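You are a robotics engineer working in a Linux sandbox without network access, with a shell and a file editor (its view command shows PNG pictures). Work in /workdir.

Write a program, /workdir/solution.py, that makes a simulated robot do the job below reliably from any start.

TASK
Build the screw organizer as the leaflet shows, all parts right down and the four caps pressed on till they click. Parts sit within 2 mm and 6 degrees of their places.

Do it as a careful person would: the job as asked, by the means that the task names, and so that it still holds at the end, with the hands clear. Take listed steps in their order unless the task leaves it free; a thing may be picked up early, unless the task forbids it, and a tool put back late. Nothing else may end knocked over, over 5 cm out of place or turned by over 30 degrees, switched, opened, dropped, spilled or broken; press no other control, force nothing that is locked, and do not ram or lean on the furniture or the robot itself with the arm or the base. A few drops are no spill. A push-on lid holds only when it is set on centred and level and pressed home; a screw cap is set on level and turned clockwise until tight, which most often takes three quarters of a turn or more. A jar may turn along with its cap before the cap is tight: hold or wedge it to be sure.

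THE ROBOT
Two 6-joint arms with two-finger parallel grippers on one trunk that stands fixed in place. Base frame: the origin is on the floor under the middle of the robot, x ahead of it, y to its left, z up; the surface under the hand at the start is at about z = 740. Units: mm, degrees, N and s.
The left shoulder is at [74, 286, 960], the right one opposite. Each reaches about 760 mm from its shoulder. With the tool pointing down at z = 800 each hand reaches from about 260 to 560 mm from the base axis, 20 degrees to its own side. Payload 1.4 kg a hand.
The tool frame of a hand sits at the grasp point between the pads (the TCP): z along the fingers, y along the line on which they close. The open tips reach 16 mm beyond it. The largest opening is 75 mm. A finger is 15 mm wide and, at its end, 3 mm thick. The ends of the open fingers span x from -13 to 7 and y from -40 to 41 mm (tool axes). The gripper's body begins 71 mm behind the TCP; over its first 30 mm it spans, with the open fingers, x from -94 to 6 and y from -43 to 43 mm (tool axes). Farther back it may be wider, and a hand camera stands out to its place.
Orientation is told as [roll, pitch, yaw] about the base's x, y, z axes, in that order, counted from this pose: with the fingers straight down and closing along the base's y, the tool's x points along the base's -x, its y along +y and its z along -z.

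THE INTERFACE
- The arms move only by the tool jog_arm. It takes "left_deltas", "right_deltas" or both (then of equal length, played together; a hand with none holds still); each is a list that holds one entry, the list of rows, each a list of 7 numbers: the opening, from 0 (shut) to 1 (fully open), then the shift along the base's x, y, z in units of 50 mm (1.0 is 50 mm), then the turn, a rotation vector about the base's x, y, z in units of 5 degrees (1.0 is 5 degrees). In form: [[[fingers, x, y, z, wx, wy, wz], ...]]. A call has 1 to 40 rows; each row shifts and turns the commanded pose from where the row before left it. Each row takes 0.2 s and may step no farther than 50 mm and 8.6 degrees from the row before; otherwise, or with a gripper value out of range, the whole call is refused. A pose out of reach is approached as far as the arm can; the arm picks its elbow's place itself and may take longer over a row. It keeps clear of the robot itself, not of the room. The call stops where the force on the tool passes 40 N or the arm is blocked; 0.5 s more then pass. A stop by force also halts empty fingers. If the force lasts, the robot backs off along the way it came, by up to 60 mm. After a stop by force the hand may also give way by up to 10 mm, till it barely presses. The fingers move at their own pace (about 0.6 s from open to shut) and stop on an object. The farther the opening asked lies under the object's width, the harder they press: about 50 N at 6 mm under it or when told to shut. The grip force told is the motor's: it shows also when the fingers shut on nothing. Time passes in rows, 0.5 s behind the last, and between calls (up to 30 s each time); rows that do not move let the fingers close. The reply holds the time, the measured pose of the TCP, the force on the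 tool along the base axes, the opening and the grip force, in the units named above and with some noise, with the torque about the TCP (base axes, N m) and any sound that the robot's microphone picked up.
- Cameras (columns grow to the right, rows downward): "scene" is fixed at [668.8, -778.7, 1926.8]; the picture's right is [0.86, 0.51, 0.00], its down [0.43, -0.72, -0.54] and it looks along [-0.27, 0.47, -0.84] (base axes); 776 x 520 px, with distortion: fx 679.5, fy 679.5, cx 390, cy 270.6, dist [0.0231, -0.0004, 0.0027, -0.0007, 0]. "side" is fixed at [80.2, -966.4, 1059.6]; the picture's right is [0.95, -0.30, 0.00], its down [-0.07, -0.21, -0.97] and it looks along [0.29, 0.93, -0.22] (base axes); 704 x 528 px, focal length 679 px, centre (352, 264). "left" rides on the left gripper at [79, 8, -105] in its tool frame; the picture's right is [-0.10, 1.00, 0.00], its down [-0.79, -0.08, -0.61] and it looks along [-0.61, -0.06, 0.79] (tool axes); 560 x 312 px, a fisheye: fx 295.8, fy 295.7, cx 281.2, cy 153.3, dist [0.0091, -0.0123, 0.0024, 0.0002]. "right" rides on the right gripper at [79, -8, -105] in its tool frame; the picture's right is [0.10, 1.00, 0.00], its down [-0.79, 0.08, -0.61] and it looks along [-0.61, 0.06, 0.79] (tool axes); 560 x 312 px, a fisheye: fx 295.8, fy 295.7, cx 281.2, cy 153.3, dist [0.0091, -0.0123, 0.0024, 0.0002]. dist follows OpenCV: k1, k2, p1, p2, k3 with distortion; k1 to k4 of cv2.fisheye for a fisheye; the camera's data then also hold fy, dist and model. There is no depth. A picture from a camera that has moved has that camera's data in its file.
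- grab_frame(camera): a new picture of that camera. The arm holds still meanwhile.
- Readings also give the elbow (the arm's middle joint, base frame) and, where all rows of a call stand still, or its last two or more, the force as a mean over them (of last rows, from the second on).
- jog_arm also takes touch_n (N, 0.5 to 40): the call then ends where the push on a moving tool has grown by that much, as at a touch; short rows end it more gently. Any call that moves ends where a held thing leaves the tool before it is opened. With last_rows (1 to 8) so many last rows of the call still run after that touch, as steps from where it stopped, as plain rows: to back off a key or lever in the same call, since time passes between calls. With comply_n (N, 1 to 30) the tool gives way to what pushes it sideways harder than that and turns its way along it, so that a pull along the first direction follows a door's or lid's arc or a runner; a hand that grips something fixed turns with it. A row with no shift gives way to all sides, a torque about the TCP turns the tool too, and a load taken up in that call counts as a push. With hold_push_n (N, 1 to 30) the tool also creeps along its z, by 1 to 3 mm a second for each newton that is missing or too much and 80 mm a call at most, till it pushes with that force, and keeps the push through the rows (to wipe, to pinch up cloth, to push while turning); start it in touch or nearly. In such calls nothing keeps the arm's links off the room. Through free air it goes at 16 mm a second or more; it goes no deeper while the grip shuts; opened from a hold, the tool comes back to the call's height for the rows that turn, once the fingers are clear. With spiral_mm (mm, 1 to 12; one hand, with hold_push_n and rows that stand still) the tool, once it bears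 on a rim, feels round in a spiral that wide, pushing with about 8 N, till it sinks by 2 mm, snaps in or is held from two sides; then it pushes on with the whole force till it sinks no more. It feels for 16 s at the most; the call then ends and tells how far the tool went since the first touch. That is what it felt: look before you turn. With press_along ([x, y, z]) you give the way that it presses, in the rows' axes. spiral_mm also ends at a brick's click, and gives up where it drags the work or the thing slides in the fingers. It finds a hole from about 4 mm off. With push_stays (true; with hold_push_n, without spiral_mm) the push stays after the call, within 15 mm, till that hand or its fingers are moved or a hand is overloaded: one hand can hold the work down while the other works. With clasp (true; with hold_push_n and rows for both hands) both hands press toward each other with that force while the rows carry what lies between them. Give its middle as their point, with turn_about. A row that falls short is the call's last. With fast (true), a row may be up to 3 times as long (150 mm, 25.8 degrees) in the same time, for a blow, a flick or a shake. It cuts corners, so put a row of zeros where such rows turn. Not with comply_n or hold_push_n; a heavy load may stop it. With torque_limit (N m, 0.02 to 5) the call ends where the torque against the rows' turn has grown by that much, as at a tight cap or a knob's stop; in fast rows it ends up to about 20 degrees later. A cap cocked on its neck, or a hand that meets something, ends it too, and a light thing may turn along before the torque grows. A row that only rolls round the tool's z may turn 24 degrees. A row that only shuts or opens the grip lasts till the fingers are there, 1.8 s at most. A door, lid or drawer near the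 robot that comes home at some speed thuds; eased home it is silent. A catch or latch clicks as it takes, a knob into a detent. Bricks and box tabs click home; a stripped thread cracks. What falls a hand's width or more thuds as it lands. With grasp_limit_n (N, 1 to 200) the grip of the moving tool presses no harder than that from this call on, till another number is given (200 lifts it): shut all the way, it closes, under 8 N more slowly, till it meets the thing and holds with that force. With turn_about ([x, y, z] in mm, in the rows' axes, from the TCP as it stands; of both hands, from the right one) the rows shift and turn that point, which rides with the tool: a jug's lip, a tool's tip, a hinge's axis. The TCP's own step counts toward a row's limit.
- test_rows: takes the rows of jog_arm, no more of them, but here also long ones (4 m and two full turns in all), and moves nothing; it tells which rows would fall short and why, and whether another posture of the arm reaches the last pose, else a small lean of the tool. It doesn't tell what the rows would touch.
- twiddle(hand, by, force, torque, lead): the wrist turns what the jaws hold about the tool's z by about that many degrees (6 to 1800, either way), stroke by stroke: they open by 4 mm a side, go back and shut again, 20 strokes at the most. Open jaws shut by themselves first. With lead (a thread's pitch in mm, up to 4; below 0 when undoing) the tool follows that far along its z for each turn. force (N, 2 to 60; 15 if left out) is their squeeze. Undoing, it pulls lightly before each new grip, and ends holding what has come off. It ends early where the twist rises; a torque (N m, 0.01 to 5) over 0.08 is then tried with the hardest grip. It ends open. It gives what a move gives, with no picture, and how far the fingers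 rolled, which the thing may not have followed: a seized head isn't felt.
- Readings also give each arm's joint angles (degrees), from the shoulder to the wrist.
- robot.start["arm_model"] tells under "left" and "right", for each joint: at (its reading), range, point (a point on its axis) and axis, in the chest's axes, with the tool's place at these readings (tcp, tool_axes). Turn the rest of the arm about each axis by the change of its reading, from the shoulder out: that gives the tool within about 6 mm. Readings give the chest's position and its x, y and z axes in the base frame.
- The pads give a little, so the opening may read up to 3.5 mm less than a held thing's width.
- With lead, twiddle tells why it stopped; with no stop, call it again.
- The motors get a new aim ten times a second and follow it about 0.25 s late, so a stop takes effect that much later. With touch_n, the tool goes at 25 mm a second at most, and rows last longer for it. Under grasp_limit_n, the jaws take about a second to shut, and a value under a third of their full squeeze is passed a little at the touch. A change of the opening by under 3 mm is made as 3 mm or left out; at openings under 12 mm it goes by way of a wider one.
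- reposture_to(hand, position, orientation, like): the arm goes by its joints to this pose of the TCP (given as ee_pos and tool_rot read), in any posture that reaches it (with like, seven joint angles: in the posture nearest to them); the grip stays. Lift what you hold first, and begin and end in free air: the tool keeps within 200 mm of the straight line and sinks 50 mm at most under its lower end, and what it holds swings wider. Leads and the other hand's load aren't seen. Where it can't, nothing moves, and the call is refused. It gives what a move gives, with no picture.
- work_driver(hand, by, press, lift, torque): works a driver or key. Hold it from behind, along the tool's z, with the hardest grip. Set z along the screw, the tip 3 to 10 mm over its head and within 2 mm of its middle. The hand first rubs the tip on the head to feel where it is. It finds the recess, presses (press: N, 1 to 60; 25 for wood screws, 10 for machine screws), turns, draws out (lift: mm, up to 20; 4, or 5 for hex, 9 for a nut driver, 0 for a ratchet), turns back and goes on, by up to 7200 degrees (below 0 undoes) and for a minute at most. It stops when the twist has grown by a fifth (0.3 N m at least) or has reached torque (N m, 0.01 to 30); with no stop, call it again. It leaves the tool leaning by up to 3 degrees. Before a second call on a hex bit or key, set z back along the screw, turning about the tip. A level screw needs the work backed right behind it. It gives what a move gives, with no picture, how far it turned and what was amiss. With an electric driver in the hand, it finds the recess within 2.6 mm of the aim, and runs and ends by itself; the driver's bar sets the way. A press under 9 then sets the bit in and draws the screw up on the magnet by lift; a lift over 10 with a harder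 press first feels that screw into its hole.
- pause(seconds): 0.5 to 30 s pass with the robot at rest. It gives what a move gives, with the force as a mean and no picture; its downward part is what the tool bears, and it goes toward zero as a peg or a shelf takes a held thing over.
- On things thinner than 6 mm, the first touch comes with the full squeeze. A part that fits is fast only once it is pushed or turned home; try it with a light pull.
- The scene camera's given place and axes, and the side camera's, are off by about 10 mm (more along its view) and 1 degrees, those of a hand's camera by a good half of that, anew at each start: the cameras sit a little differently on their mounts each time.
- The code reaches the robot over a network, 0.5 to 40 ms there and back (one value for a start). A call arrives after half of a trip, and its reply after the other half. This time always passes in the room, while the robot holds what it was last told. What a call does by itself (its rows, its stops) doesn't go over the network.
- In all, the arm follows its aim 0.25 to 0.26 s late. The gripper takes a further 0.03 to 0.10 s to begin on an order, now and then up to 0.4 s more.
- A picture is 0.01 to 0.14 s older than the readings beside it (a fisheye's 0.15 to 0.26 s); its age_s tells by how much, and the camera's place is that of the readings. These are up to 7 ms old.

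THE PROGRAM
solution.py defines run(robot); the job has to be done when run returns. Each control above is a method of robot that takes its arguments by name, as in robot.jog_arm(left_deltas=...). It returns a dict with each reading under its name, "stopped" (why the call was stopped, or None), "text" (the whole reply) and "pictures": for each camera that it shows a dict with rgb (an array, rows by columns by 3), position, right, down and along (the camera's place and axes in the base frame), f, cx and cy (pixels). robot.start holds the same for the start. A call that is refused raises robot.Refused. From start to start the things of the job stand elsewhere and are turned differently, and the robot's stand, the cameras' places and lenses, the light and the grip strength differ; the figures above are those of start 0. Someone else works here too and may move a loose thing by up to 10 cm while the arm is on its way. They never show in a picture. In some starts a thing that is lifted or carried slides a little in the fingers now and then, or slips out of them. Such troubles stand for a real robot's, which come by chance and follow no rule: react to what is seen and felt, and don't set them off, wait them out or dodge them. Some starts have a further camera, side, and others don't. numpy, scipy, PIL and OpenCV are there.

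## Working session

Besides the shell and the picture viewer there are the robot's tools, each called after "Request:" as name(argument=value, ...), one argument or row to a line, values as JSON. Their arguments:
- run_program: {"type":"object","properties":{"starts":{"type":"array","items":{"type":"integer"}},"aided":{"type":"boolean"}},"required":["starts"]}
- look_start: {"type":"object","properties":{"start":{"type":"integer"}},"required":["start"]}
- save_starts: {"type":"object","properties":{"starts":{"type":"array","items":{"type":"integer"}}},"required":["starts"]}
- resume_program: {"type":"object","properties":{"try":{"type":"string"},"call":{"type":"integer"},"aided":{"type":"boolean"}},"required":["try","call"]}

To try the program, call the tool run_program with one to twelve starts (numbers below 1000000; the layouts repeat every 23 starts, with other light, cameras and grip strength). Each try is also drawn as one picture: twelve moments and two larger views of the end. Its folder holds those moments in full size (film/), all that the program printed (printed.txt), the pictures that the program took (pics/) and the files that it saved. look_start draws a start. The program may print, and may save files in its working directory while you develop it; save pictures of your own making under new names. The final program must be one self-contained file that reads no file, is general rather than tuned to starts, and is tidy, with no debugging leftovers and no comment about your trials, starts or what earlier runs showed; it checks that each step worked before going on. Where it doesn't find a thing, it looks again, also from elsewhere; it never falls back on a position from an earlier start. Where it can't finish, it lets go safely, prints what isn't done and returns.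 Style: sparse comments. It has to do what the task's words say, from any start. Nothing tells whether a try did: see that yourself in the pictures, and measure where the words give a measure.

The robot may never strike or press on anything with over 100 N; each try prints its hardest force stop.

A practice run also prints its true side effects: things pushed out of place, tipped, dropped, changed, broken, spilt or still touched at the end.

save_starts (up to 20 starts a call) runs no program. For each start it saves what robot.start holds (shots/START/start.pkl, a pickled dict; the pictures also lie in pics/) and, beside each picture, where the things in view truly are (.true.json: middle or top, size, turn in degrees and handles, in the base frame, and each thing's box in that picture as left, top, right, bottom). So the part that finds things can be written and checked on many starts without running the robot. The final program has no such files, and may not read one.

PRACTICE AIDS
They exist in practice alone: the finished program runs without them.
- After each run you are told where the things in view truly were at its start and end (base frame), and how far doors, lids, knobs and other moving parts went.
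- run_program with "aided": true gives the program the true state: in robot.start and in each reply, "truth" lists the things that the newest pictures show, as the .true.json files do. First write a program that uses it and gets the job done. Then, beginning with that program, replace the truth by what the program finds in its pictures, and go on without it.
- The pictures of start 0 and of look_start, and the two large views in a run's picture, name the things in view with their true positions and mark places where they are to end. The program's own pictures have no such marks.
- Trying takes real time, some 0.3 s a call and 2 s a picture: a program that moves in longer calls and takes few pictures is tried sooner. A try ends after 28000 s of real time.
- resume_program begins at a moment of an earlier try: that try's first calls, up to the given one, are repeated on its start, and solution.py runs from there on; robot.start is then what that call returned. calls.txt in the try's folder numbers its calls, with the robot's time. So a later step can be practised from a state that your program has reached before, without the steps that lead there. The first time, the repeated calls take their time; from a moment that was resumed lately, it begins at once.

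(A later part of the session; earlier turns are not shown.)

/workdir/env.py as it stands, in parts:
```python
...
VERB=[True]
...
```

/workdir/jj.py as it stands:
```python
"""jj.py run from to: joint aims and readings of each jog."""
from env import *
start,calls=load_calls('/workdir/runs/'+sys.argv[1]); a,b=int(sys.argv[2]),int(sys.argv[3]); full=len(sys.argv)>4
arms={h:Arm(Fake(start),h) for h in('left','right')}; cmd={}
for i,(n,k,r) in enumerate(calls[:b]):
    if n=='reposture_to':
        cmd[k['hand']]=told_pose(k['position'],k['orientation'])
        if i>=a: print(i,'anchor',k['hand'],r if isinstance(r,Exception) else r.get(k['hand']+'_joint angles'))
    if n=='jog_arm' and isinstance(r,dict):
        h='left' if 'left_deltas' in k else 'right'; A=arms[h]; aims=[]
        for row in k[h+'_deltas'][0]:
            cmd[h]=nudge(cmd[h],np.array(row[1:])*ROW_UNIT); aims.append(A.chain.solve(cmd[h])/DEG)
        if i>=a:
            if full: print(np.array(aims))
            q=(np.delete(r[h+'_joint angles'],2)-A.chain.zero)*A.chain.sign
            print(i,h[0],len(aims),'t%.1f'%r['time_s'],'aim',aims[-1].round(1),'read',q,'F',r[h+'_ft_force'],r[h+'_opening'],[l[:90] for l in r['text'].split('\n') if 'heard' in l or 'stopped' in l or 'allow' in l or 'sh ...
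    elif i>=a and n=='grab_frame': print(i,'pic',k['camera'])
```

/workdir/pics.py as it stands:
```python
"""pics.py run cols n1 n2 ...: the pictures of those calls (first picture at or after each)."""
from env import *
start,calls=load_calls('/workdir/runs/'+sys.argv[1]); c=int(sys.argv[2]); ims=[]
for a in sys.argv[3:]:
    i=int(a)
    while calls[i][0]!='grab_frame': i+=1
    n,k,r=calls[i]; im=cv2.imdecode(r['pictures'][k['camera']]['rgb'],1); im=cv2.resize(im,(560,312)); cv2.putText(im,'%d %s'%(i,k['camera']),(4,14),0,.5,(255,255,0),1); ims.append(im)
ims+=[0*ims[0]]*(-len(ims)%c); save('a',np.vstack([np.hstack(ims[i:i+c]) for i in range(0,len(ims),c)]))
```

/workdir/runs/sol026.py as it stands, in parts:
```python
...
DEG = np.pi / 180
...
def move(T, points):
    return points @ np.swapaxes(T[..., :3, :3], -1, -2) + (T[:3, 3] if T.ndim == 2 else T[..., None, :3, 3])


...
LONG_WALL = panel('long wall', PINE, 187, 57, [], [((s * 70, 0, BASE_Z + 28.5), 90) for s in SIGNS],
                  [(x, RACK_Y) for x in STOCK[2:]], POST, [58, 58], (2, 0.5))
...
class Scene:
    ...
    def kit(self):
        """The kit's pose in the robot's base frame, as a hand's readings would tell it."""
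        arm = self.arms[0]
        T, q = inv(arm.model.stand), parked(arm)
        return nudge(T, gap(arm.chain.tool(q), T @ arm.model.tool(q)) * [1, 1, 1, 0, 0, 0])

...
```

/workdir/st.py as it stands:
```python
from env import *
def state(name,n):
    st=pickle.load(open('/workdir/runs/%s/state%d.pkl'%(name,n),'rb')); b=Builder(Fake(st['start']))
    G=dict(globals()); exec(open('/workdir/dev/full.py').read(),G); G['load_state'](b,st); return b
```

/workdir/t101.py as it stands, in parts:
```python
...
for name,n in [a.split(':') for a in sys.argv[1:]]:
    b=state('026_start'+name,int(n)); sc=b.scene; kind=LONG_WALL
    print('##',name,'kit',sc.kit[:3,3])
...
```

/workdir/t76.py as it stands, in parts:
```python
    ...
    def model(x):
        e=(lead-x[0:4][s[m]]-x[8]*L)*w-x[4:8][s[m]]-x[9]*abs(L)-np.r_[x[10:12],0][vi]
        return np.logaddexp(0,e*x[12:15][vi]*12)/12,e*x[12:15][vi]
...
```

```bash
cd /workdir && cat > t102.py <<'E'
from st import *
VERB[0]=False
for name,n in [a.split(':') for a in sys.argv[1:]]:
    b=state('026_start'+name,int(n)); sc=b.scene; kind=LONG_WALL
    print('##',name,'kit',sc.kit[:3,3],'slid',sc.slid[:3,3])
    for arm in sc.arms:
        print(arm.hand,'root in kit frame',move(arm.model.stand,arm.chain.root),'x',arm.model.x[0]/np.repeat([1,DEG],3),arm.model.x[1]/DEG,arm.model.x[4])
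E
python t102.py 158:553 160:559 148:473 145:651 153:503 154:452 157:413 139:407 142:405; grep -h "  drag\|haul grip\|^kit " runs/026_start158/dev.txt | cut -c1-150 | sed -n 1,45p
```

```text
## 158 kit [ 513.55 -225.26  734.95] slid [-35.8   -3.96   0.  ]
left root in kit frame [-466.57  515.21  222.09] x [  8.   -18.75   2.09  -0.08  -0.43  -0.23] [ 0.   -0.45  0.64 -3.33 -1.09 -0.14] [-1.03 -0.88 -0.15  0.2   1.24 -0.05]
right root in kit frame [-462.24  -83.87  222.59] x [  6.   -17.84   2.59  -0.    -0.62   0.13] [-0.    0.44 -0.7  -3.17 -0.47  1.65] [-1.33 -0.39  0.6   0.24 -0.33  0.67]
## 160 kit [ 503.37 -117.29  739.97] slid [-33.05  -0.92   0.  ]
left root in kit frame [-440.28  424.35  219.6 ] x [ 15.96 -12.1   -0.4    0.21  -0.78   0.26] [ 0.    0.56  0.18  2.13  1.73 -1.8 ] [-0.33 -0.46  1.    0.85  1.04 -1.47]
right root in kit frame [-446.93 -174.93  216.54] x [ 10.31 -11.39  -3.46  -0.    -1.22  -0.24] [-0.    0.4  -0.06  1.4  -0.12 -2.37] [-0.73  0.    0.57 -0.19 -0.32  0.21]
## 148 kit [ 510.86 -217.2   740.98] slid [-36.07  -2.71   0.  ]
left root in kit frame [-433.94  527.13  217.77] x [59.58 -5.8  -2.23  0.18 -0.64 -0.51] [-0.    0.41 -0.3   3.72 -1.06 -4.24] [ 0.29 -0.19  0.17  0.41 -0.24 -1.04]
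right root in kit frame [-449.87  -79.56  219.49] x [ 44.12 -12.51  -0.51  -0.01  -0.67  -0.49] [-0.   -0.09 -0.03 -0.21 -2.24  0.5 ] [ 0.81 -0.38  0.59  0.1  -0.92 -0.01]
## 145 kit [ 497.86 -224.71  734.47] slid [-37.56  -0.91   0.  ]
left root in kit frame [-451.18  524.24  222.46] x [-8.67 18.49  2.46  0.1  -0.94  0.18] [-0.    0.63  0.23 -1.71  0.76 -0.58] [-0.84  0.33  0.01  0.07 -2.21 -0.13]
right root in kit frame [-452.55  -78.45  220.16] x [-10.12  15.8    0.16  -0.11  -0.97  -0.01] [ 0.    0.71 -0.51 -1.29  0.09  1.17] [-1.15  0.19  0.74 -0.04 -1.29 -0.44]
## 153 kit [486.98  31.52 735.79] slid [0. 0. 0.]
left root in kit frame [-433.5   271.5   219.42] x [-28.5    1.4   -0.68  -0.07  -1.47   0.12] [ 0.    0.81  0.2   0.12 -0.   -2.73] [-0.82 -0.06  1.16  0.14 -0.72  0.25]
right root in kit frame [-450.27 -329.7   223.71] x [-45.27   0.2    3.61  -0.04  -1.06   0.06] [ 0.    0.53  0.07 -4.06 -0.09  0.01] [-2.   -0.65  0.8  -0.36 -1.13 -0.21]
## 154 kit [491.48  38.65 738.24] slid [0. 0. 0.]
left root in kit frame [-413.26  271.42  218.76] x [46.84 26.42 -1.24 -0.39 -0.67 -0.14] [-0.    1.42 -1.01  5.05  0.65  1.09] [-2.07 -2.73  0.88  1.43  1.23 -3.51]
right root in kit frame [-429.96 -332.05  218.08] x [30.14 22.95 -1.92  0.29 -1.25  0.13] [-0.    0.41  0.02  1.39  0.13  2.16] [ 0.68 -0.15  0.38 -0.45 -0.46  0.31]
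## 157 kit [489.94  32.48 738.64] slid [0. 0. 0.]
left root in kit frame [-427.03  270.05  219.  ] x [-6.93  0.05 -1.2   0.22 -0.95  0.2 ] [ 0.    0.62 -0.28  2.04  1.13  1.86] [-1.64  0.3   0.47 -0.08 -0.31  0.14]
right root in kit frame [-443.92 -329.08  219.63] x [-23.82   0.92  -0.57   0.05  -1.14   0.53] [ 0.    0.73 -0.29 -1.91  1.58  0.87] [-0.41  0.75  0.13  0.41 -0.3   0.38]
## 139 kit [495.44  31.97 736.91] slid [0. 0. 0.]
left root in kit frame [-434.81  270.67  219.11] x [-14.91 -34.43  -0.99  -0.12  -0.63  -0.41] [-0.   -0.24  0.28 -0.43 -1.29 -2.25] [-1.76  0.87  1.24 -0.13 -0.62  0.36]
right root in kit frame [-430.98 -334.9   219.46] x [-11.08 -40.    -0.64   0.13  -0.41   0.33] [ 0.   -0.41  0.22  0.83  0.26  4.54] [-0.05  0.66  0.87  0.26  0.44  0.33]
## 142 kit [490.25  29.95 734.78] slid [0. 0. 0.]
left root in kit frame [-436.35  270.06  220.72] x [ 18.75 -14.94   0.82   0.04  -1.14  -0.01] [-0.    0.28  0.29 -0.48 -0.39 -1.11] [-1.11  0.19  1.73 -0.55 -0.58 -0.35]
right root in kit frame [-448.92 -330.81  219.97] x [  6.18 -15.81   0.07  -0.05  -1.11  -0.08] [ 0.    0.71 -0.18 -2.93 -0.3   1.2 ] [-0.77  0.3  -0.02 -1.1  -0.68 -0.9 ]
kit [ 0.02  0.02 -0.   -0.   -0.   -0.01] q 0.79 n 1148
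kit [-0.08 -0.06  0.   -0.   -0.   -0.03] q 0.82 n 814
kit [ 0.04 -0.05 -0.    0.   -0.   -0.01] q 0.81 n 983
kit [ 0.06 -0.11 -0.    0.    0.   -0.  ] q 0.76 n 405
kit [-0.03 -0.07 -0.   -0.   -0.   -0.02] q 0.83 n 824
kit [-0.17 -0.11  0.   -0.   -0.   -0.05] q 0.81 n 711
kit [ 0.04 -0.06 -0.    0.    0.   -0.  ] q 0.81 n 989
  haul grip 2.5946880660913347 right [  10.   -168.     25.59] [ 0.82  0.   -0.57] [-12.22  44.85 115.2  -31.14  -9.29  -8.62]
kit [-0.01 -0.05 -0.    0.    0.   -0.02] q 0.81 n 1111
  haul grip 2.4723805145877007 right [   0.   -168.     25.59] [ 0.82  0.   -0.57] [-12.47  43.65 118.03 -32.86  -9.57  -8.91]
  drag 12 [-1.09 -0.09 -0.47] [-13.5   -6.73   5.01] [12.53  0.84 -9.29] 29.8
  drag 14 [-1.33 -0.35 -0.46] [-17.38  -8.76   4.23] [ 14.27   0.85 -11.22] 29.8
  drag 16 [-2.35 -0.53 -0.29] [-19.18  -9.7    3.21] [ 14.28   1.4  -11.44] 29.8
  drag 18 [-5.32 -0.31 -0.42] [-20.21 -10.31   2.24] [13.89  1.82 -5.23] 29.8
  drag 20 [-9.01 -0.25 -0.21] [-23.09 -10.12   0.13] [14.13  1.86 -5.29] 29.8
  drag 22 [-14.26  -0.22  -0.21] [-26.08 -10.35  -1.79] [13.75  2.19 -5.81] 29.8
  drag 22 [-20.87  -0.24   0.07] [-27.13  -9.82  -3.65] [13.59  1.31 -4.72] 29.8
  drag 22 [-28.84  -0.54   0.15] [-28.73  -9.66  -5.24] [14.37  2.41 -5.23] 29.8
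kit [-21.46  -1.46  -0.    -0.     0.    -2.43] q 0.82 n 1014
  haul grip 2.216047405302784 left [-90.   168.    25.59] [ 0.82  0.   -0.57] [-50.07  49.58 100.75 -11.15 -36.56 -32.84]
  drag 12 [-1.86 -1.62  0.06] [-19.59 -21.46  18.71] [10.5  -2.3  -9.56] 35.9
  drag 14 [-2.55 -2.08  0.31] [-24.97 -25.67  19.95] [ 12.49  -3.6  -11.69] 35.9
  drag 16 [-6.73 -4.1   0.21] [-25.62 -26.88  20.49] [ 13.33  -3.83 -11.15] 35.9
  drag 18 [-12.36  -5.84   0.29] [-28.02 -28.87  20.98] [ 13.92  -4.33 -12.32] 35.9
  drag 18 [-17.47  -7.36   0.36] [-28.92 -28.37  20.79] [ 14.23  -6.89 -13.09] 35.9
  drag 18 [-22.01  -8.73   0.37] [-29.88 -27.92  20.67] [ 14.78  -6.78 -12.39] 35.9
kit [-14.21  -3.1   -0.    -0.     0.     1.82] q 0.82 n 1184
kit [-0.08 -0.04  0.   -0.    0.   -0.01] q 0.82 n 1001
kit [-0.06  0.01  0.   -0.    0.   -0.01] q 0.83 n 1055
kit [-0.01  0.01  0.   -0.    0.   -0.02] q 0.83 n 756
kit [-0.08  0.06  0.   -0.    0.   -0.03] q 0.85 n 609
kit [-2.39  0.6   0.   -0.    0.    0.34] q 0.84 n 798
kit [-0.02  0.01  0.   -0.    0.   -0.01] q 0.84 n 800
kit [ 0.32 -0.16  0.   -0.    0.    0.01] q 0.84 n 835
kit [ 0.31 -0.15  0.   -0.    0.    0.  ] q 0.84 n 835
kit [ 0.43 -0.16 -0.   -0.    0.   -0.01] q 0.83 n 804
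kit [ 0.49 -0.18 -0.   -0.    0.    0.  ] q 0.83 n 828
kit [ 0.49 -0.15  0.   -0.    0.    0.  ] q 0.83 n 894
kit [ 0.5  -0.16  0.   -0.    0.    0.01] q 0.83 n 894
kit [ 0.38 -0.15 -0.   -0.    0.    0.04] q 0.82 n 1095
kit [ 0.37 -0.14  0.   -0.    0.    0.03] q 0.81 n 1095
kit [ 0.51 -0.2   0.   -0.    0.   -0.02] q 0.83 n 765
kit [ 0.52 -0.18  0.   -0.    0.   -0.02] q 0.83 n 765
kit [ 0.57 -0.15  0.   -0.    0.   -0.  ] q 0.83 n 884
kit [ 0.57 -0.17  0.   -0.    0.   -0.  ] q 0.83 n 884
```

```bash
cd /workdir && cat src/e_scene.py; cat runs/026_start158/printed.txt | tail -30
```

```text
# ---------------------------------------------------------------- what is where

def match_kit(view, bodies, yaws, reach):
    """Slides a drawing of the kit over the picture as laid onto the table. Gives the score and the kit's offset."""
    step, weights, start = 5, np.array([3, 2, 0.6]), view.T
    sizes = np.array([135, 435])
    best = -1, np.eye(4)
    for yaw in yaws:
        view.T = turn(Z, -yaw) @ start
        xs, ys = (np.arange(-n, n + 1, step) for n in sizes)
        material = Hits(bodies, view.eye, unit(grid(xs, ys, [20]) - view.eye)).material
        drawing = np.float32(LIT[np.where(material == UNKNOWN, TABLE, material)] * weights).reshape(len(xs), -1, 3)
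        xs, ys = (np.arange(-n, n + 1, step) for n in sizes + reach)
        pixels = view.project(grid(xs, ys, [20]))
        seen = view.shows(pixels) & (Hits(view.blockers, view.eye, unit(grid(xs, ys, [20]) - view.eye)).body < 0)
        laid = np.clip(view.tint(pixels), -1.2, 1.2) * weights
        laid, seen = np.float32(laid * seen[:, None]).reshape(len(xs), -1, 3), np.float32(seen).reshape(len(xs), -1)

        def total(a, b):
            return cv2.matchTemplate(a, np.ascontiguousarray(b), cv2.TM_CCORR)

        ones = np.ones(drawing.shape[:2], np.float32)
        n = total(seen, ones) + 1
        a = np.stack([total(np.ascontiguousarray(laid[..., c]), ones) for c in range(3)], -1)
        b = np.stack([total(seen, drawing[..., c]) for c in range(3)], -1)
        score = (total(laid, drawing) - (a * b).sum(-1) / n) / np.sqrt(
            (total((laid ** 2).sum(-1), ones) - (a * a).sum(-1) / n + 50)
            * (total(seen, (drawing ** 2).sum(-1)) - (b * b).sum(-1) / n + 50))
        i, j = np.unravel_index(score.argmax(), score.shape)
        if score[i, j] > best[0]:
            best = score[i, j], turn(Z, yaw) @ pose([i * step - reach, j * step - reach, 0])
    view.T = start
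    return best


class Trouble(Exception):
    """A step did not work."""


class Stopped(Trouble):
    """The robot cut a move short."""


class Scene:
    """The arms, the parts and the cameras, all placed in the kit's frame."""

    def __init__(self, robot):
        self.robot = robot
        self.arms = [Arm(robot, hand) for hand in ('left', 'right')]
        self.arms[0].other, self.arms[1].other = self.arms[::-1]
        self.parts = [Part(kind, T) for kind in ORDER for T in kind.stock or [None] * len(kind.sites)]
        self.mounts, self.placed_at, self.slid = {}, {}, np.eye(4)

    @property
    def kit(self):
        """The kit's pose in the robot's base frame, as a hand's readings would tell it."""
        arm = self.arms[0]
        T, q = inv(arm.model.stand), parked(arm)
        return nudge(T, gap(arm.chain.tool(q), T @ arm.model.tool(q)) * [1, 1, 1, 0, 0, 0])

    @property
    def clicks(self):
        return sum(arm.clicks for arm in self.arms)

    @property
    def done(self):
        return sum(part.home for part in self.parts)

    @property
    def loose(self):
        return [p for p in self.parts if p.T is not None and p.site is None and not p.held]

    @property
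    def unseen_top(self):
        """How high a post may stand anywhere, while one is not clearly found."""
        vague = [p for p in self.parts if p.kind is POST and (p.T is None or p in self.loose and p.quality < 0.55)]
        return MAT_Z + 70 if vague else 0

    def bodies(self, *but):
        return KIT + [p for p in self.parts if p.T is not None and p not in but]

    def _landmarks(self):
        """What a camera is placed by, and what may hide it."""
        loose = [p for p in self.parts if p.T is not None and not (p.home or p.kind.stock and p.certain and not p.fails)]
        return self.bodies(*loose), loose

    def _grab(self, name):
        view = View(self.robot.grab_frame(camera=name)['pictures'][name])
        view.name = name
        return view

    def _put(self, view, T):
        view.T = T
        view.blockers = self.arms[0].bodies() + self.arms[1].bodies()

    def find_kit(self):
        """Finds the kit in the fixed cameras' pictures, and those cameras by the kit."""
        marks, _ = self._landmarks()
        for name in ('scene', 'side'):
            if name not in self.robot.start['pictures'] or name in self.mounts:
                continue
            view = self._grab(name)
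            kit = self.arms[0].model.kit
            self._put(view, inv(kit) @ view.told)
            score, offset = match_kit(view, marks, range(-30, 31, 5), 80 if self.mounts else 350)
            view.T = inv(offset) @ view.T
            view.tune(marks)
            L = lever(np.zeros(3), view.eye)
            cov = L @ spread(6, (1, 1, 2.5)) @ L.T + spread((10, 10, 15), 0.05)
            if fit_camera(view, view.T, cov, marks, [], (14, 6, 3, 2), 600).quality > 0.42 and score > 0.4:
                if not self.mounts:
                    self.arms[0].model.kit = self.arms[1].model.kit = kit @ offset
                self.mounts[name] = view.T
        return bool(self.mounts)

    def follow_kit(self):
        """Looks whether the kit has slid on the table, and if so tells all places anew."""
        (name, mount), (marks, loose) = next(iter(self.mounts.items())), self._landmarks()
        view, = self.shoot(name)
        L, ends = lever(np.zeros(3), view.eye), grid(span(115), span(415), [0])
        cov = L @ spread((4, 4, 0.05), (0.01, 0.01, 0.6)) @ L.T + spread(0.01, 0.001)
        fit = fit_camera(view, mount, cov, marks, loose, (6, 3, 2))
        if fit.quality < 0.55:
            view.T = mount
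            start = inv(match_kit(view, marks, range(-15, 16, 3), 110)[1]) @ mount
            fit = max(fit, fit_camera(view, start, cov * 2, marks, loose, (10, 5, 3, 2), 300), key=lambda fit: fit.score)
        d = gap(mount @ inv(fit.T), np.eye(4)) * [1, 1, 0, 0, 0, 1]
        offset = pose(d[:3], d[3:])
        note('kit', d / np.repeat([1, DEG], 3), 'q %.2f n %d' % (fit.quality, fit.count))
        if fit.quality > 0.42 and norm(move(offset, ends) - ends).max() > 2:
            note('KIT SLID')
            self.mounts = {name: inv(offset) @ T for name, T in self.mounts.items()}
            self.slid, self.placed_at = self.slid @ offset, {}
            for part in self.parts:
                if part.T is not None and on_table(part):
                    part.T, part.views = inv(offset) @ part.T, []
            for arm in self.arms:
                arm.model.slide(offset)
                arm.take(arm.read)

    def shoot(self, *cameras):
        """New pictures from hands or named fixed cameras, each with its camera placed."""
        views = [self._grab(getattr(camera, 'hand', camera)) for camera in cameras]
        for camera, view in zip(cameras, views):
            if isinstance(camera, Arm):
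                self._place(camera, view)
            else:
                self._put(view, self.mounts[camera])
                view.tune(self.bodies())
        return views

    def _place(self, arm, view):
        model, (marks, loose) = arm.model, self._landmarks()
        moved = abs(arm.read - self.placed_at.get(arm, np.inf)).max() > 0.01 * DEG
        view.T = arm.tool @ model.mount()
        if moved and arm.part is None:
            self._fit_fingers(arm, view)
        T, cov, J = model.predict(lambda x: model.links(arm.q, x)[3] @ model.mount(x))
        self._put(view, T)
        view.tune(marks + loose)
        doubt = view.doubt(cov)
        starts = [(T, doubt)]
        if doubt > 10:
            starts += [(inv(match_kit(view, marks, range(-6, 7, 3), 60)[1]) @ T, 8), (T, doubt / 2)]
        view.fit = max((fit_camera(view, T, cov, marks, loose, *stages_for(pixels), start) for start, pixels in starts),
                       key=lambda fit: fit.score)
        view.placed = view.fit.quality > 0.45 and view.fit.count > 20 * min(doubt, 10)
        if view.placed:
            view.T, view.cov = view.fit.T, view.fit.cov
            if moved:
                model.update(T, cov, J, view.fit)
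            note('    cam', arm.hand, gap(view.T, T) / np.repeat([1, DEG], 3), 'q %.2f n %d' % (view.fit.quality, view.fit.count))
            self.placed_at[arm] = arm.read
            arm.take(arm.read)
            view.tune(marks + loose)
        else:
            note('    cam LOST', arm.hand, 'q %.2f n %d' % (view.fit.quality, view.fit.count))
            view.T, view.cov = T, cov

    def _fit_fingers(self, arm, view):
        """Refines the camera's place on the hand by the fingers' outline."""
        T, cov, J = arm.model.predict(lambda x: view.T @ inv(arm.model.mount(x)))
        doubt = np.sqrt(np.trace(cov[:3, :3])) * 1.5
        if doubt > 0.6 and abs(arm.opening - arm.asked) < 2:
            cov = cov + spread(0.5, 0.3)
            fit = fit_bodies(lambda T: gripper(T, min(arm.asked, 74.4), FINGER_SEEN)[:2], T, cov, [view], self.bodies(),
                             *stages_for(doubt + 1))
            if fit.quality > 0.5:
                arm.model.update(T, cov, J, fit)
Trying again: the long wall does not go in
Trying again: the long wall does not go in
Trying again: the long wall is held up
Trying again: no free way back for the left arm
Trying again: no free way for the left arm
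Trying again: the long wall is held up
Trying again: no free way back for the left arm
Trying again: the long wall has slid in the hand
Trying again: the long wall does not go in
Trying again: the long wall jams between the posts
Trying again: the long wall has slid in the hand
home 8
```

```bash
cd /workdir && python t100.py 026 'long divider,cross divider,short wall' | cut -c6-230 | awk '{print}' | sed 's/  */ /g'
```

```text
139 221 long divider ('r', 'bend 41', 'x521') , [-15, -0, 24], [0.61, 0, -0.79] T8 0:1.6/0.0 0:3.6/-0.1 
139 267 long divider ('r', 'bend 44', 'x476') , [-12, -0, 20], [0.35, 0, -0.94] T3 0:4.1/-1.1 
139 303 cross divider ('r', 'bend 48', 'x439') , [-54, -0, 19], [0.19, 0, -0.98] T6 0:7.2/-1.1 1:4.7/-0.2 
139 349 cross divider ('r', 'bend 42', 'x439') , [-53, -0, 19], [0.31, 0, -0.95] T10 0:6.0/-0.7 1:5.2/0.1 
139 565 short wall ('l', 'bend 50', 'x488') [-6, -0, 20], [0.61, 0, -0.79] T8 0:2.9/0.2 1:6.4/0.7 
139 622 short wall ('l', 'bend 66', 'x484') [8, -0, -26], [-0.26, 0, 0.96] T6 0:2.8/0.3 1:6.8/0.9 
142 204 long divider ('r', 'bend 36', 'x520') , [-28, -0, 24], [0.6, 0, -0.8] T6 0:1.6/-0.3 0:3.5/-0.6 
142 249 long divider ('r', 'bend 33', 'x577') , [-3, -0, 24], [0.5, 0, -0.87] T7 0:0.7/0.3 0:0.8/0.1 0:2.2/-0.8 0:4.1/-0.9 
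142 302 cross divider ('r', 'bend 44', 'x442') , [-56, -0, 18], [0.23, 0, -0.97] T3 0:2.4/-0.2 1:2.5/0.0 
142 341 cross divider ('r', 'bend 46', 'x446') , [-55, -0, 19], [0.49, 0, -0.87] T18 0:5.7/-1.6 1:5.5/-0.9 
142 542 short wall ('l', 'bend 59', 'x493') [2, -0, 25], [0.71, 0, -0.71] T6 0:5.0/0.7 1:4.1/1.0 
142 594 short wall ('l', 'bend 79', 'x465') [7, -0, -28], [-0.12, 0, 0.99] T8 0:4.9/0.7 1:6.1/0.2 
144 222 long divider ('r', 'bend 74', 'x473') , [-1, -0, 19], [0.27, 0, -0.96] T6 0:3.8/-0.1 
144 261 long divider ('r', 'bend 60', 'x421') , [-0, -0, 18], [-01, 0, -1] T2 0:2.2/-0.8 
144 299 cross divider ('r', 'bend 108', 'x358') , [41, -0, 23], [0.38, 0, -0.92] T7 0:3.1/-0.3 1:1.9/0.6 1:7.9/0.7 
144 349 cross divider ('r', 'bend 92', 'x416') , [41, -0, 23], [0.37, 0, -0.93] T67 0:4.6/-1.2 1:-3.0/0.0 1:-2.2/-0.1 1:-2.3/-0.4 1:-1.3/-0.3 1:4.3/-0.8 
144 704 short wall ('r', 'bend 120', 'x436') , [-6, -0, 20], [0.7, 0, -0.72] T4 0:2.5/-0.4 1:3.2/-0.0 
144 754 short wall ('l', 'bend 53', 'x434') [6, -0, -26], [-0.12, 0, 0.99] T7 0:6.5/0.7 1:8.6/1.7 
145 300 long divider ('r', 'bend 49', 'x528') , [38, -0, 28], [-0.39, 0, -0.92] T22 0:0.6/0.9 0:0.6/0.9 0:0.7/1.1 0:0.7/1.1 0:0.7/1.0 0:0.7/0.7 0:2.6/-0.8 
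145 427 long divider ('r', 'bend 72', 'x482') , [15, -0, 26], [-0.18, 0, -0.98] T17 0:0.6/1.0 0:0.7/0.9 0:0.9/0.3 0:1.1/0.3 0:1.0/0.1 0:1.1/0.1 0:0.1/0.7 0:0.0/0.9 0:0.4/0.5 0:1.2/0.3 0:0.9/-0.2 er does not go in
145 533 long divider ('r', 'bend 72', 'x483') , [-15, 0, 26], [0.25, -0, -0.97] T4 0:2.7/-0.8 
145 564 cross divider ('r', 'bend 78', 'x449') , [-57, -0, 19], [0.25, 0, -0.97] T4 0:2.3/0.2 1:3.4/-0.2 
145 610 cross divider ('r', 'bend 65', 'x500') , [-6, -0, 19], [0.25, 0, -0.97] T2 0:4.4/0.3 1:2.9/-0.2 
145 927 short wall ('r', 'bend 81', 'x500') , [-6, -0, 22], [0.5, 0, -0.87] T7 0:2.7/-0.5 1:4.5/-0.4 
145 984 short wall ('r', 'bend 104', 'x497') , [-6, -0, 22], [0.61, 0, -0.79] T4 0:3.2/0.5 1:4.9/-0.0 
148 236 long divider ('r', 'bend 45', 'x540') , [15, -0, 26], [-0.29, 0, -0.96] T6 0:3.7/0.7 
148 313 long divider ('r', 'bend 67', 'x483') , [39, -0, 26], [-0.39, 0, -0.92] T14 0:-0.5/1.9 0:-0.6/1.9 0:-0.5/1.6 0:-0.4/1.5 0:3.6/1.0 
148 380 cross divider ('r', 'bend 79', 'x453') , [-56, -0, 20], [0.25, 0, -0.97] T6 0:4.8/-0.5 1:4.3/-0.8 
148 426 cross divider ('r', 'bend 83', 'x455') , [-55, -0, 20], [0.25, 0, -0.97] T5 0:2.0/-0.2 0:8.1/-0.6 1:2.7/0.0 
148 816 short wall ('r', 'bend 82', 'x502') , [-6, -0, 22], [0.5, 0, -0.86] T5 0:1.7/0.3 0:5.7/-0.3 1:5.4/-0.3 
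148 870 short wall ('r', 'bend 104', 'x501') , [-5, -0, 22], [0.61, 0, -0.79] T5 0:2.6/0.7 1:5.6/-0.2 
151 196 long divider ('r', 'bend 51', 'x467') , [-0, -0, 20], [0.25, 0, -0.97] T3 0:4.3/-0.6 
151 232 long divider ('r', 'bend 67', 'x422') , [-0, -0, 19], [0.25, 0, -0.97] T2 0:2.7/-0.5 
151 266 cross divider ('r', 'bend 113', 'x361') , [40, -0, 24], [0.37, 0, -0.93] T3 0:4.8/-0.8 1:2.5/-0.2 
151 304 cross divider ('r', 'bend 98', 'x418') , [41, -0, 24], [0.36, 0, -0.93] T22 0:5.3/-0.4 1:3.0/-0.1 
151 512 short wall ('l', 'bend 112', 'x358') [7, -0, -26], [-0.13, 0, 0.99] T4 0:3.1/0.3 1:3.1/0.2 
151 561 short wall ('l', 'bend 41', 'x437') [-2, -0, -26], [-0.61, 0, 0.8] T18 0:4.9/0.6 1:5.2/0.6 
153 306 long divider ('r', 'bend 41', 'x524') , [-27, -0, 25], [0.61, 0, -0.79] T3 0:1.6/-1.0 0:3.8/-0.9 
153 346 long divider ('r', 'bend 30', 'x576') , [-3, -0, 25], [0.5, 0, -0.87] T3 0:1.8/-0.1 0:3.9/-0.2 
153 385 cross divider ('r', 'bend 41', 'x443') , [-56, -0, 19], [0.25, 0, -0.97] T9 0:4.1/-0.8 1:2.8/-0.5 
153 440 cross divider ('r', 'bend 50', 'x445') , [-55, -0, 20], [0.48, 0, -0.88] T10 0:4.7/-1.5 1:0.1/0.8 1:0.1/0.9 1:2.8/-0.8 
153 848 short wall ('l', 'bend 54', 'x484') [-6, -0, 26], [0.13, 0, -0.99] T11 0:4.0/0.8 1:3.3/0.6 
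153 912 short wall ('l', 'bend 50', 'x485') [-5, -0, 20], [0.61, 0, -0.8] T6 0:3.8/0.5 1:2.8/-1.0 
154 277 long divider ('r', 'bend 49', 'x521') , [-16, -0, 25], [0.61, 0, -0.79] T3 0:2.7/-0.6 
154 312 long divider ('r', 'bend 43', 'x474') , [-11, -0, 22], [0.37, 0, -0.93] T5 0:1.5/0.2 0:4.1/-0.2 
154 353 cross divider ('r', 'bend 38', 'x439') , [-56, -0, 18], [0.38, 0, -0.92] T8 0:5.9/-0.5 1:4.2/-0.9 
154 403 cross divider ('r', 'bend 51', 'x440') , [-55, -0, 19], [0.25, 0, -0.97] T8 0:4.8/-1.2 1:4.3/-0.2 
154 582 short wall ('l', 'bend 101', 'x411') [-45, -0, 26], [0.37, 0, -0.93] T7 0:2.2/0.1 0:7.3/0.7 1:0.2/-0.9 1:2.8/-0.2 
154 645 short wall ('l', 'bend 83', 'x470') [-45, -0, 26], [0.47, 0, -0.88] T11 0:4.7/0.5 1:3.9/-0.1 
155 246 long divider ('r', 'bend 70', 'x480') , [-1, -0, 20], [0.24, 0, -0.97] T6 0:3.9/-0.4 
155 288 long divider ('r', 'bend 68', 'x378') , [0, -0, 21], [0.11, 0, -0.99] T6 0:3.8/-0.5 
155 332 cross divider ('r', 'bend 120', 'x304') , [42, -0, 24], [0.25, 0, -0.97] T3 0:6.2/-0.3 1:3.3/-0.2 
155 372 cross divider ('r', 'bend 106', 'x363') , [41, -0, 24], [0.37, 0, -0.93] T2 0:4.9/-1.0 1:4.0/-0.6 
155 525 short wall ('l', 'bend 130', 'x306') [-7, -0, 27], [0.14, 0, -0.99] T4 0:4.2/0.6 1:6.1/1.0 
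155 573 short wall ('l', 'bend 49', 'x378') [-6, -0, 21], [0.5, 0, -0.87] T7 0:5.1/0.7 1:6.4/0.6 
157 230 long divider ('r', 'bend 39', 'x518') , [-24, -0, 20], [0.61, 0, -0.8] T5 0:2.3/-0.6 
157 268 long divider ('r', 'bend 39', 'x474') , [-12, -0, 18], [0.38, 0, -0.92] T7 0:3.3/-0.3 
157 311 cross divider ('r', 'bend 47', 'x444') , [-55, -0, 19], [0.5, 0, -0.86] T16 0:3.8/-1.0 1:3.9/-0.7 
157 371 cross divider ('r', 'bend 46', 'x440') , [-56, -0, 19], [0.25, 0, -0.97] T3 0:6.4/-1.2 1:5.8/-0.3 
157 533 short wall ('l', 'bend 52', 'x484') [-6, -0, 21], [0.61, 0, -0.79] T9 0:3.2/0.5 1:8.6/0.5 
157 588 short wall ('l', 'bend 81', 'x467') [-7, -0, 28], [0.14, 0, -0.99] T4 0:4.8/-0.1 1:3.9/0.7 
158 285 long divider ('r', 'bend 45', 'x531') , [39, -0, 26], [-0.38, 0, -0.92] T19 0:0.3/-0.2 0:-0.1/1.2 0:0.4/0.5 0:0.4/0.4 0:0.5/-0.1 0:0.2/1.3 0:0.3/0.1 0:0.0/1.4 0:3.1/-1.7 
158 426 long divider ('r', 'bend 67', 'x486') , [23, -0, 21], [-0.29, 0, -0.96] T2 0:2.6/1.1 
158 458 cross divider ('r', 'bend 80', 'x453') , [-56, -0, 19], [0.26, 0, -0.97] T7 0:1.9/-0.7 0:5.3/-0.6 1:3.2/-0.1 
158 503 cross divider ('r', 'bend 76', 'x454') , [-56, -0, 19], [0.27, 0, -0.96] T7 0:3.8/-0.6 1:2.2/-0.7 1:6.4/-0.7 
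160 344 long divider ('r', 'bend 38', 'x597') , [-16, -0, 22], [0.6, 0, -0.8] T10 0:2.9/-0.4 
160 417 long divider ('r', 'bend 51', 'x487') , [0, -0, 19], [-01, 0, -1] T7 0:2.1/1.1 0:3.5/1.3 
160 462 cross divider ('r', 'bend 67', 'x456') , [-56, -0, 19], [0.26, 0, -0.96] T8 0:2.5/-0.3 1:2.4/-1.0 
160 519 cross divider ('r', 'bend 77', 'x454') , [-57, -0, 17], [0.26, 0, -0.97] T3 0:4.7/-0.4 1:2.7/-0.4 
160 952 short wall ('r', 'bend 111', 'x499') , [-6, -0, 24], [0.71, 0, -0.7] T6 0:3.2/-0.1 1:4.9/0.0 
160 1001 short wall ('l', 'bend 54', 'x494') [-6, -0, 22], [0.5, 0, -0.87] T17 0:6.6/0.2 1:7.5/0.5 
```

```bash
cd /workdir && python jj.py 026_start148 515 548 | cut -c1-130; python pics.py 026_start148 2 527 528 533 534 537 538 541 542
```

```text
515 l 34 t783.8 aim [-49.7  48.2  84.9  -1.3 -14.5  95.6] read [-49.6  48.4  85.   -1.2 -14.3  95.6] F [1.2, -1.5, 0.3] 0.0 ["left
516 pic right
517 pic left
518 r 2 t785.1 aim [ -0.5  59.9  42.   73.7 -19.   87.5] read [ -0.5  60.1  42.2  73.7 -18.5  87.5] F [-4.4, 0.3, -1.3] 5.0 ["righ
519 r 2 t786.0 aim [ -0.5  59.9  41.9  73.6 -19.1  87.3] read [ -0.5  60.1  42.2  73.8 -18.5  87.5] F [-1.9, -0.6, 0.0] 5.0 ["righ
520 r 2 t787.0 aim [ -0.5  59.9  41.9  73.8 -19.2  87.3] read [ -0.5  60.1  42.2  73.8 -18.6  87.4] F [-1.2, 0.9, 0.1] 5.0 ["right
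521 r 2 t787.9 aim [ -0.5  59.9  41.9  73.7 -19.3  87.3] read [ -0.5  60.1  42.3  73.7 -18.6  87.5] F [6.1, -1.0, 0.3] 5.0 ["right
522 r 2 t788.9 aim [ -0.5  59.9  42.   73.7 -19.3  87.4] read [ -0.5  60.1  42.3  73.7 -18.7  87.5] F [7.0, -0.3, 0.9] 5.0 ["right
523 pic right
524 pic left
525 r 7 t791.2 aim [ -0.5  62.7  42.   73.7 -19.2  87.4] read [ -0.5  60.5  42.3  73.9 -18.7  87.5] F [-5.4, -0.1, 1.9] 5.0 ["righ
526 pic right
527 pic left
528 r 7 t793.5 aim [ -0.5  63.1  42.   73.8 -19.2  87.4] read [ -0.4  60.7  42.2  73.9 -18.8  87.5] F [-8.2, -0.5, 2.5] 5.0 ["righ
529 pic right
530 pic left
531 r 5 t795.4 aim [  0.4  62.4  40.3  73.9 -19.   89.1] read [  0.   61.3  40.8  74.6 -18.8  88.5] F [-12.0, 0.3, -0.9] 5.0 ["rig
532 r 6 t797.1 aim [  1.2  63.2  42.5  73.  -15.3  89.9] read [  0.1  61.3  42.4  73.1 -19.1  89.1] F [7.5, -3.0, 6.1] 5.0 ["right
533 pic right
534 pic left
535 r 5 t799.0 aim [ -1.2  63.4  39.9  74.5 -19.3  87.7] read [ -0.9  61.8  41.6  73.8 -19.5  88.3] F [-13.0, 1.5, -2.1] 5.0 ["rig
536 r 6 t800.8 aim [  2.   58.5  43.5  72.3 -12.   91. ] read [  1.5  59.4  42.6  73.5 -14.2  90.3] F [10.8, -1.3, 3.8] 5.0 ["righ
537 pic right
538 pic left
539 r 5 t802.6 aim [  0.4  61.5  40.4  74.6 -14.4  89.2] read [  0.7  59.7  42.4  73.7 -14.6  89.7] F [-11.5, 1.6, -2.9] 5.0 ["rig
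540 r 7 t804.6 aim [  2.1  62.5  40.8  73.7 -12.1  91.1] read [  1.3  60.   41.8  73.8 -14.3  90.2] F [-8.7, -1.8, 3.7] 5.0 ["righ
541 pic right
542 pic left
543 r 1 t805.6 aim [  1.3  59.7  41.5  73.8 -14.5  90.1] read [  1.2  59.9  41.8  73.9 -14.5  90.1] F [-6.1, 0.6, -2.5] 5.0 ["righ
544 r 9 t808.0 aim [  1.2  58.8  33.3  83.  -14.7  90. ] read [  1.2  58.9  34.4  82.7 -14.6  90.1] F [9.0, -0.9, 1.4] 5.0 ["right
545 pic scene
546 pic scene
547 r 17 t814.9 aim [-22.2  -0.3  91.8  71.9  -0.   -0.2] read [-21.9   0.3  91.8  72.1   0.1   0. ] F [-0.7, 0.6, -0.9] 5.0 ["rig
```

View /workdir/v/a.png

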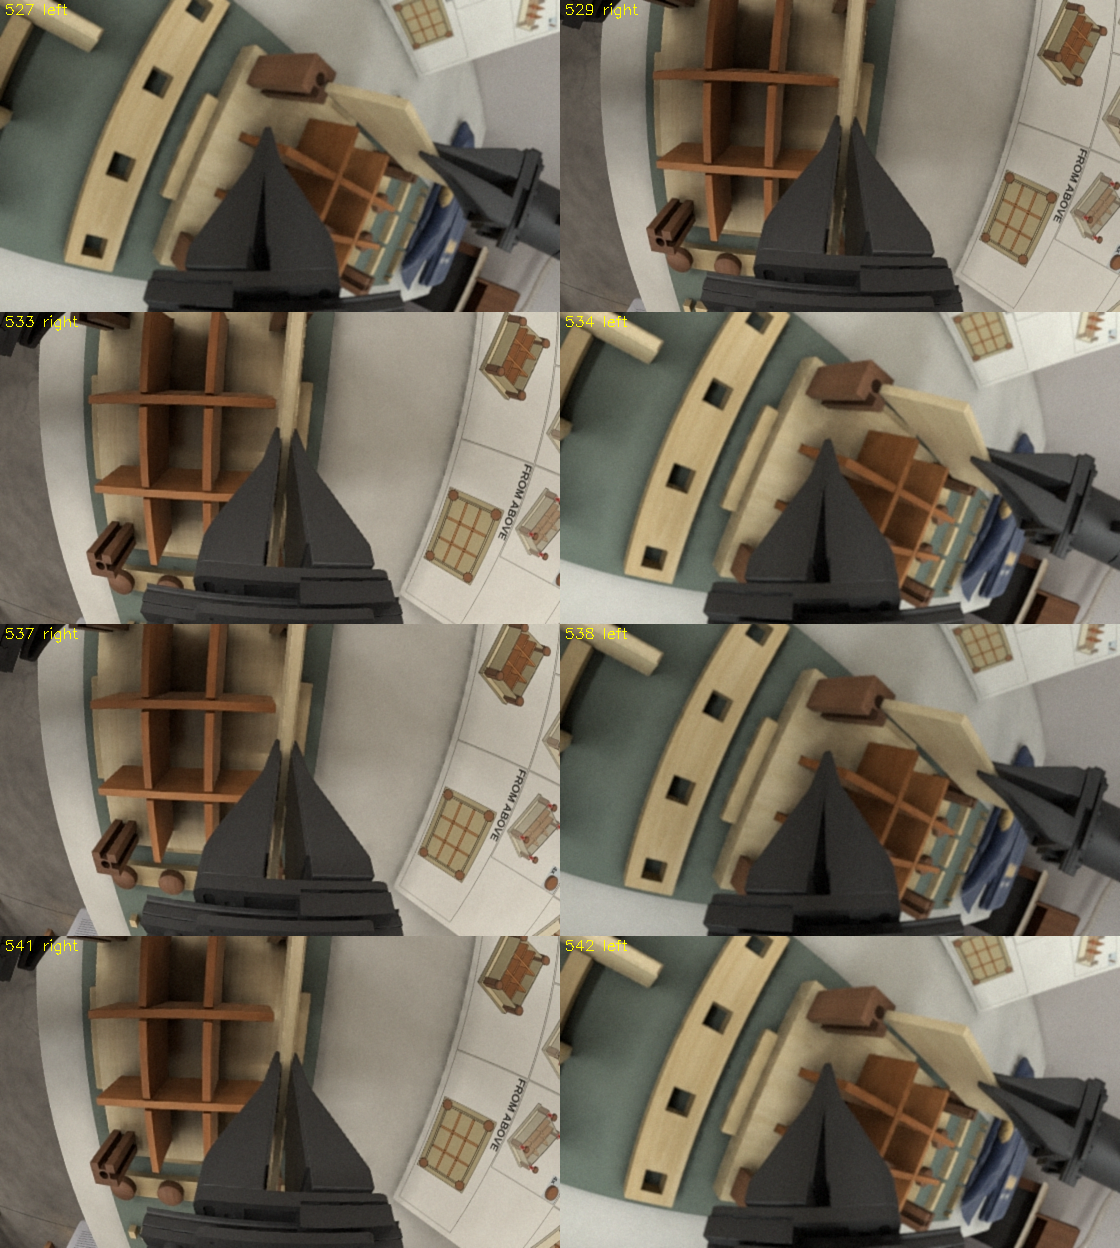

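```bash
cd /workdir && grep -n "class Solid" -A52 src/a_geom.py; sed -n 1,75p src/g_room.py
```

```text
159:class Solid:
160-    def __init__(self, *pieces):
161-        self.adds = [p for p in pieces if not p.cut]
162-        self.cuts = [p for p in pieces if p.cut]
163-        self.corners = np.vstack([p.corners for p in self.adds])
164-        self.low, self.high = self.corners.min(0), self.corners.max(0)
165-        self.centre, self.radius = (self.low + self.high) / 2, norm(self.high - self.low) / 2
166-
167-    def holds(self, points, margin=0):
168-        inside = np.any([p.holds(points, margin) for p in self.adds], 0)
169-        for p in self.cuts:
170-            inside &= ~p.holds(points, -margin)
171-        return inside
172-
173-    @functools.lru_cache(None)
174-    def skin(self, step):
175-        """Points about a step apart all over the solid, corners first."""
176-        points = [self.corners]
177-        for a, b, c in np.vstack([p.triangles for p in self.adds]):
178-            n = int(max(norm(b - a), norm(c - a), norm(c - b)) / step * 1.5) + 2
179-            u = grid(*[np.linspace(0, 1, n)] * 2)
180-            points.append(a + u[u.sum(1) < 1.001] @ np.array([b - a, c - a]))
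181-        points = np.vstack(points)
182-        return points[np.unique(np.round(points / step), axis=0, return_index=True)[1]]
183-
184-    @functools.lru_cache(None)
185-    def patches(self, count):
186-        """Points that share out the main material's surface evenly, with their area vectors."""
187-        pieces = [p for p in self.adds if p.material == self.adds[0].material]
188-        a, b, c = np.vstack([p.triangles for p in pieces]).transpose(1, 0, 2)
189-        area = norm(np.cross(b - a, c - a)) / 2
190-        k = np.arange(count) + 0.5
191-        i = np.searchsorted(np.cumsum(area), k / count * area.sum())
192-        u, v = np.sqrt(k * 0.7548777 % 1)[:, None], (k * 0.5698403 % 1)[:, None]
193-        points, facing = a[i] + u * (b[i] - a[i] + v * (c[i] - b[i])), np.vstack([p.facing for p in pieces])[i]
194-        outside = ~self.holds(points + 0.2 * facing)
195-        return points[outside], facing[outside] * area.sum() / count
196-
197-    @functools.cached_property
198-    def edges(self):
199-        """A point for each millimetre of true edge: position, direction, rank for thinning, if on a round side, edge."""
200-        points, ways, soft, edge = [], [], [], []
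201-        for piece in self.adds + self.cuts:
202-            for a, b in piece.corners[np.array(piece.lines)]:
203-                n = max(1, int(round(norm(b - a))))
204-                points.append(a + np.outer((np.arange(n) + 0.5) / n, b - a))
205-                ways.append(np.tile(unit(b - a), (n, 1)))
206-                soft.append(np.full(n, piece.round_side and abs(unit(b - a)[2]) > 0.1))
207-                edge.append(np.full(n, len(edge) - len(edge) % (6 if piece.round_side and n < 4 else 1)))
208-        points, ways, soft, edge = map(np.concatenate, (points, ways, soft, edge))
209-        u = unit(np.cross(ways, np.where(abs(ways[:, 2:]) > 0.9, X, Z)))
210-        v = np.cross(ways, u)
211-        count = sum(self.holds(points + 0.2 * (np.cos(a) * u + np.sin(a) * v)).astype(int)


# ---------------------------------------------------------------- moving without touching anything

LEAFLET_X, BEAM_X, BEAM_TOP = 186, 168, 120
LEAST_BEND, SHOULDER_X = 20 * DEG, 130
HANDS_APART, LIMBS_APART, BACK_OFF = 32, 52, 50
NOBODY = (np.full((1, 3), 1e4),) * 3


class Room:
    """The height of all that stands on and round the table, on a millimetre grid, widened by several margins."""

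    HALF = np.array([420, 600])

    def __init__(self, bodies, kit, slid):
        self.kit = kit
        cells = np.ogrid[-self.HALF[0]:self.HALF[0] + 1, -self.HALF[1]:self.HALF[1] + 1]
        ahead, x, y = (np.float32(row[0] * cells[0] + row[1] * cells[1] + row[3]) for row in (kit[0], slid[0], slid[1]))
        leaflet = np.clip((x - LEAFLET_X) * 2, 0, 250) * (abs(y) < 250)
        height = np.float32(functools.reduce(np.maximum, [
            BEAM_TOP * (ahead < BEAM_X), leaflet, 2000 * (x > 395), 165 * (y > 475) * (x > -165), 70 * (y < -440)]))
        for body in bodies:
            for piece in body.solid.adds:
                corners = move(body.T, piece.corners)
                cells = np.clip(np.round(corners[:, :2] + self.HALF), 0, 2 * self.HALF).astype(np.int32)
                low, high = cells.min(0), cells.max(0) + 1
                patch = np.zeros(high - low, np.float32)
                cv2.fillConvexPoly(patch, cv2.convexHull((cells - low)[:, ::-1].copy()), float(corners[:, 2].max()))
                area = height[low[0]:high[0], low[1]:high[1]]
                np.maximum(area, patch, out=area)
        self.maps = {r: cv2.dilate(height, cv2.getStructuringElement(cv2.MORPH_ELLIPSE if r < 6 else cv2.MORPH_RECT,
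                                                                     (2 * r + 1,) * 2)) for r in (2, 5, 9, 18)}

    def above(self, points, margin):
        """How far the lowest of each set of points lies above what is within a margin of it."""
        cells = np.clip(points[..., :2] + self.HALF + 0.5, 0, 2 * self.HALF).astype(np.int32)
        return (points[..., 2] - self.maps[margin][cells[..., 0], cells[..., 1]]).min(-1)

    def ahead(self, points):
        """How far the nearest of each set of points lies in front of the robot's shoulders."""
        return move(self.kit, points)[..., 0].min(-1) - SHOULDER_X


class Mover:
    """Routes and viewpoints for the arms."""

    def __init__(self, scene):
        self.scene, self.rooms = scene, {}

    def room(self, *but):
        return self.room_of([b for b in self.scene.bodies(*but) if not getattr(b, 'held', False)])

    def room_of(self, bodies):
        key = np.round([b.T for b in bodies] + [self.scene.kit / 30], 1).tobytes()
        if key not in self.rooms:
            self.rooms = {**dict(list(self.rooms.items())[-2:]), key: Room(bodies, self.scene.kit, self.scene.slid)}
        return self.rooms[key]

    @staticmethod
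    def cloud(arm, q):
        """Points on the fingers, on the hand with its load as that may slide and swing, and on the arm."""
        fingers, hand, limbs = arm.points(q, arm.gape)
        if arm.part is not None:
            load = np.vstack(move(turn(Y, span(6)) @ arm.grip, arm.part.solid.skin(12)))
            hand = np.concatenate([hand, move(arm.model.tool(q), load) - 6 * Z], -2)
        return fingers, hand, limbs

    def spare(self, arm, q, others=None):
        """Millimetres to spare beyond the margins for free travel, at each posture. others: the other arm's cloud."""
        fingers, hand, limbs = self.cloud(arm, q)
        room = self.room()
        spare = np.min([room.above(fingers, 9) - 10, room.above(hand, 18) - 12, room.above(limbs, 18) - 15,
                        room.ahead(fingers), room.ahead(hand),
                        np.hstack([fingers, hand])[..., 2].min(-1) - self.scene.unseen_top - 10], 0)
```

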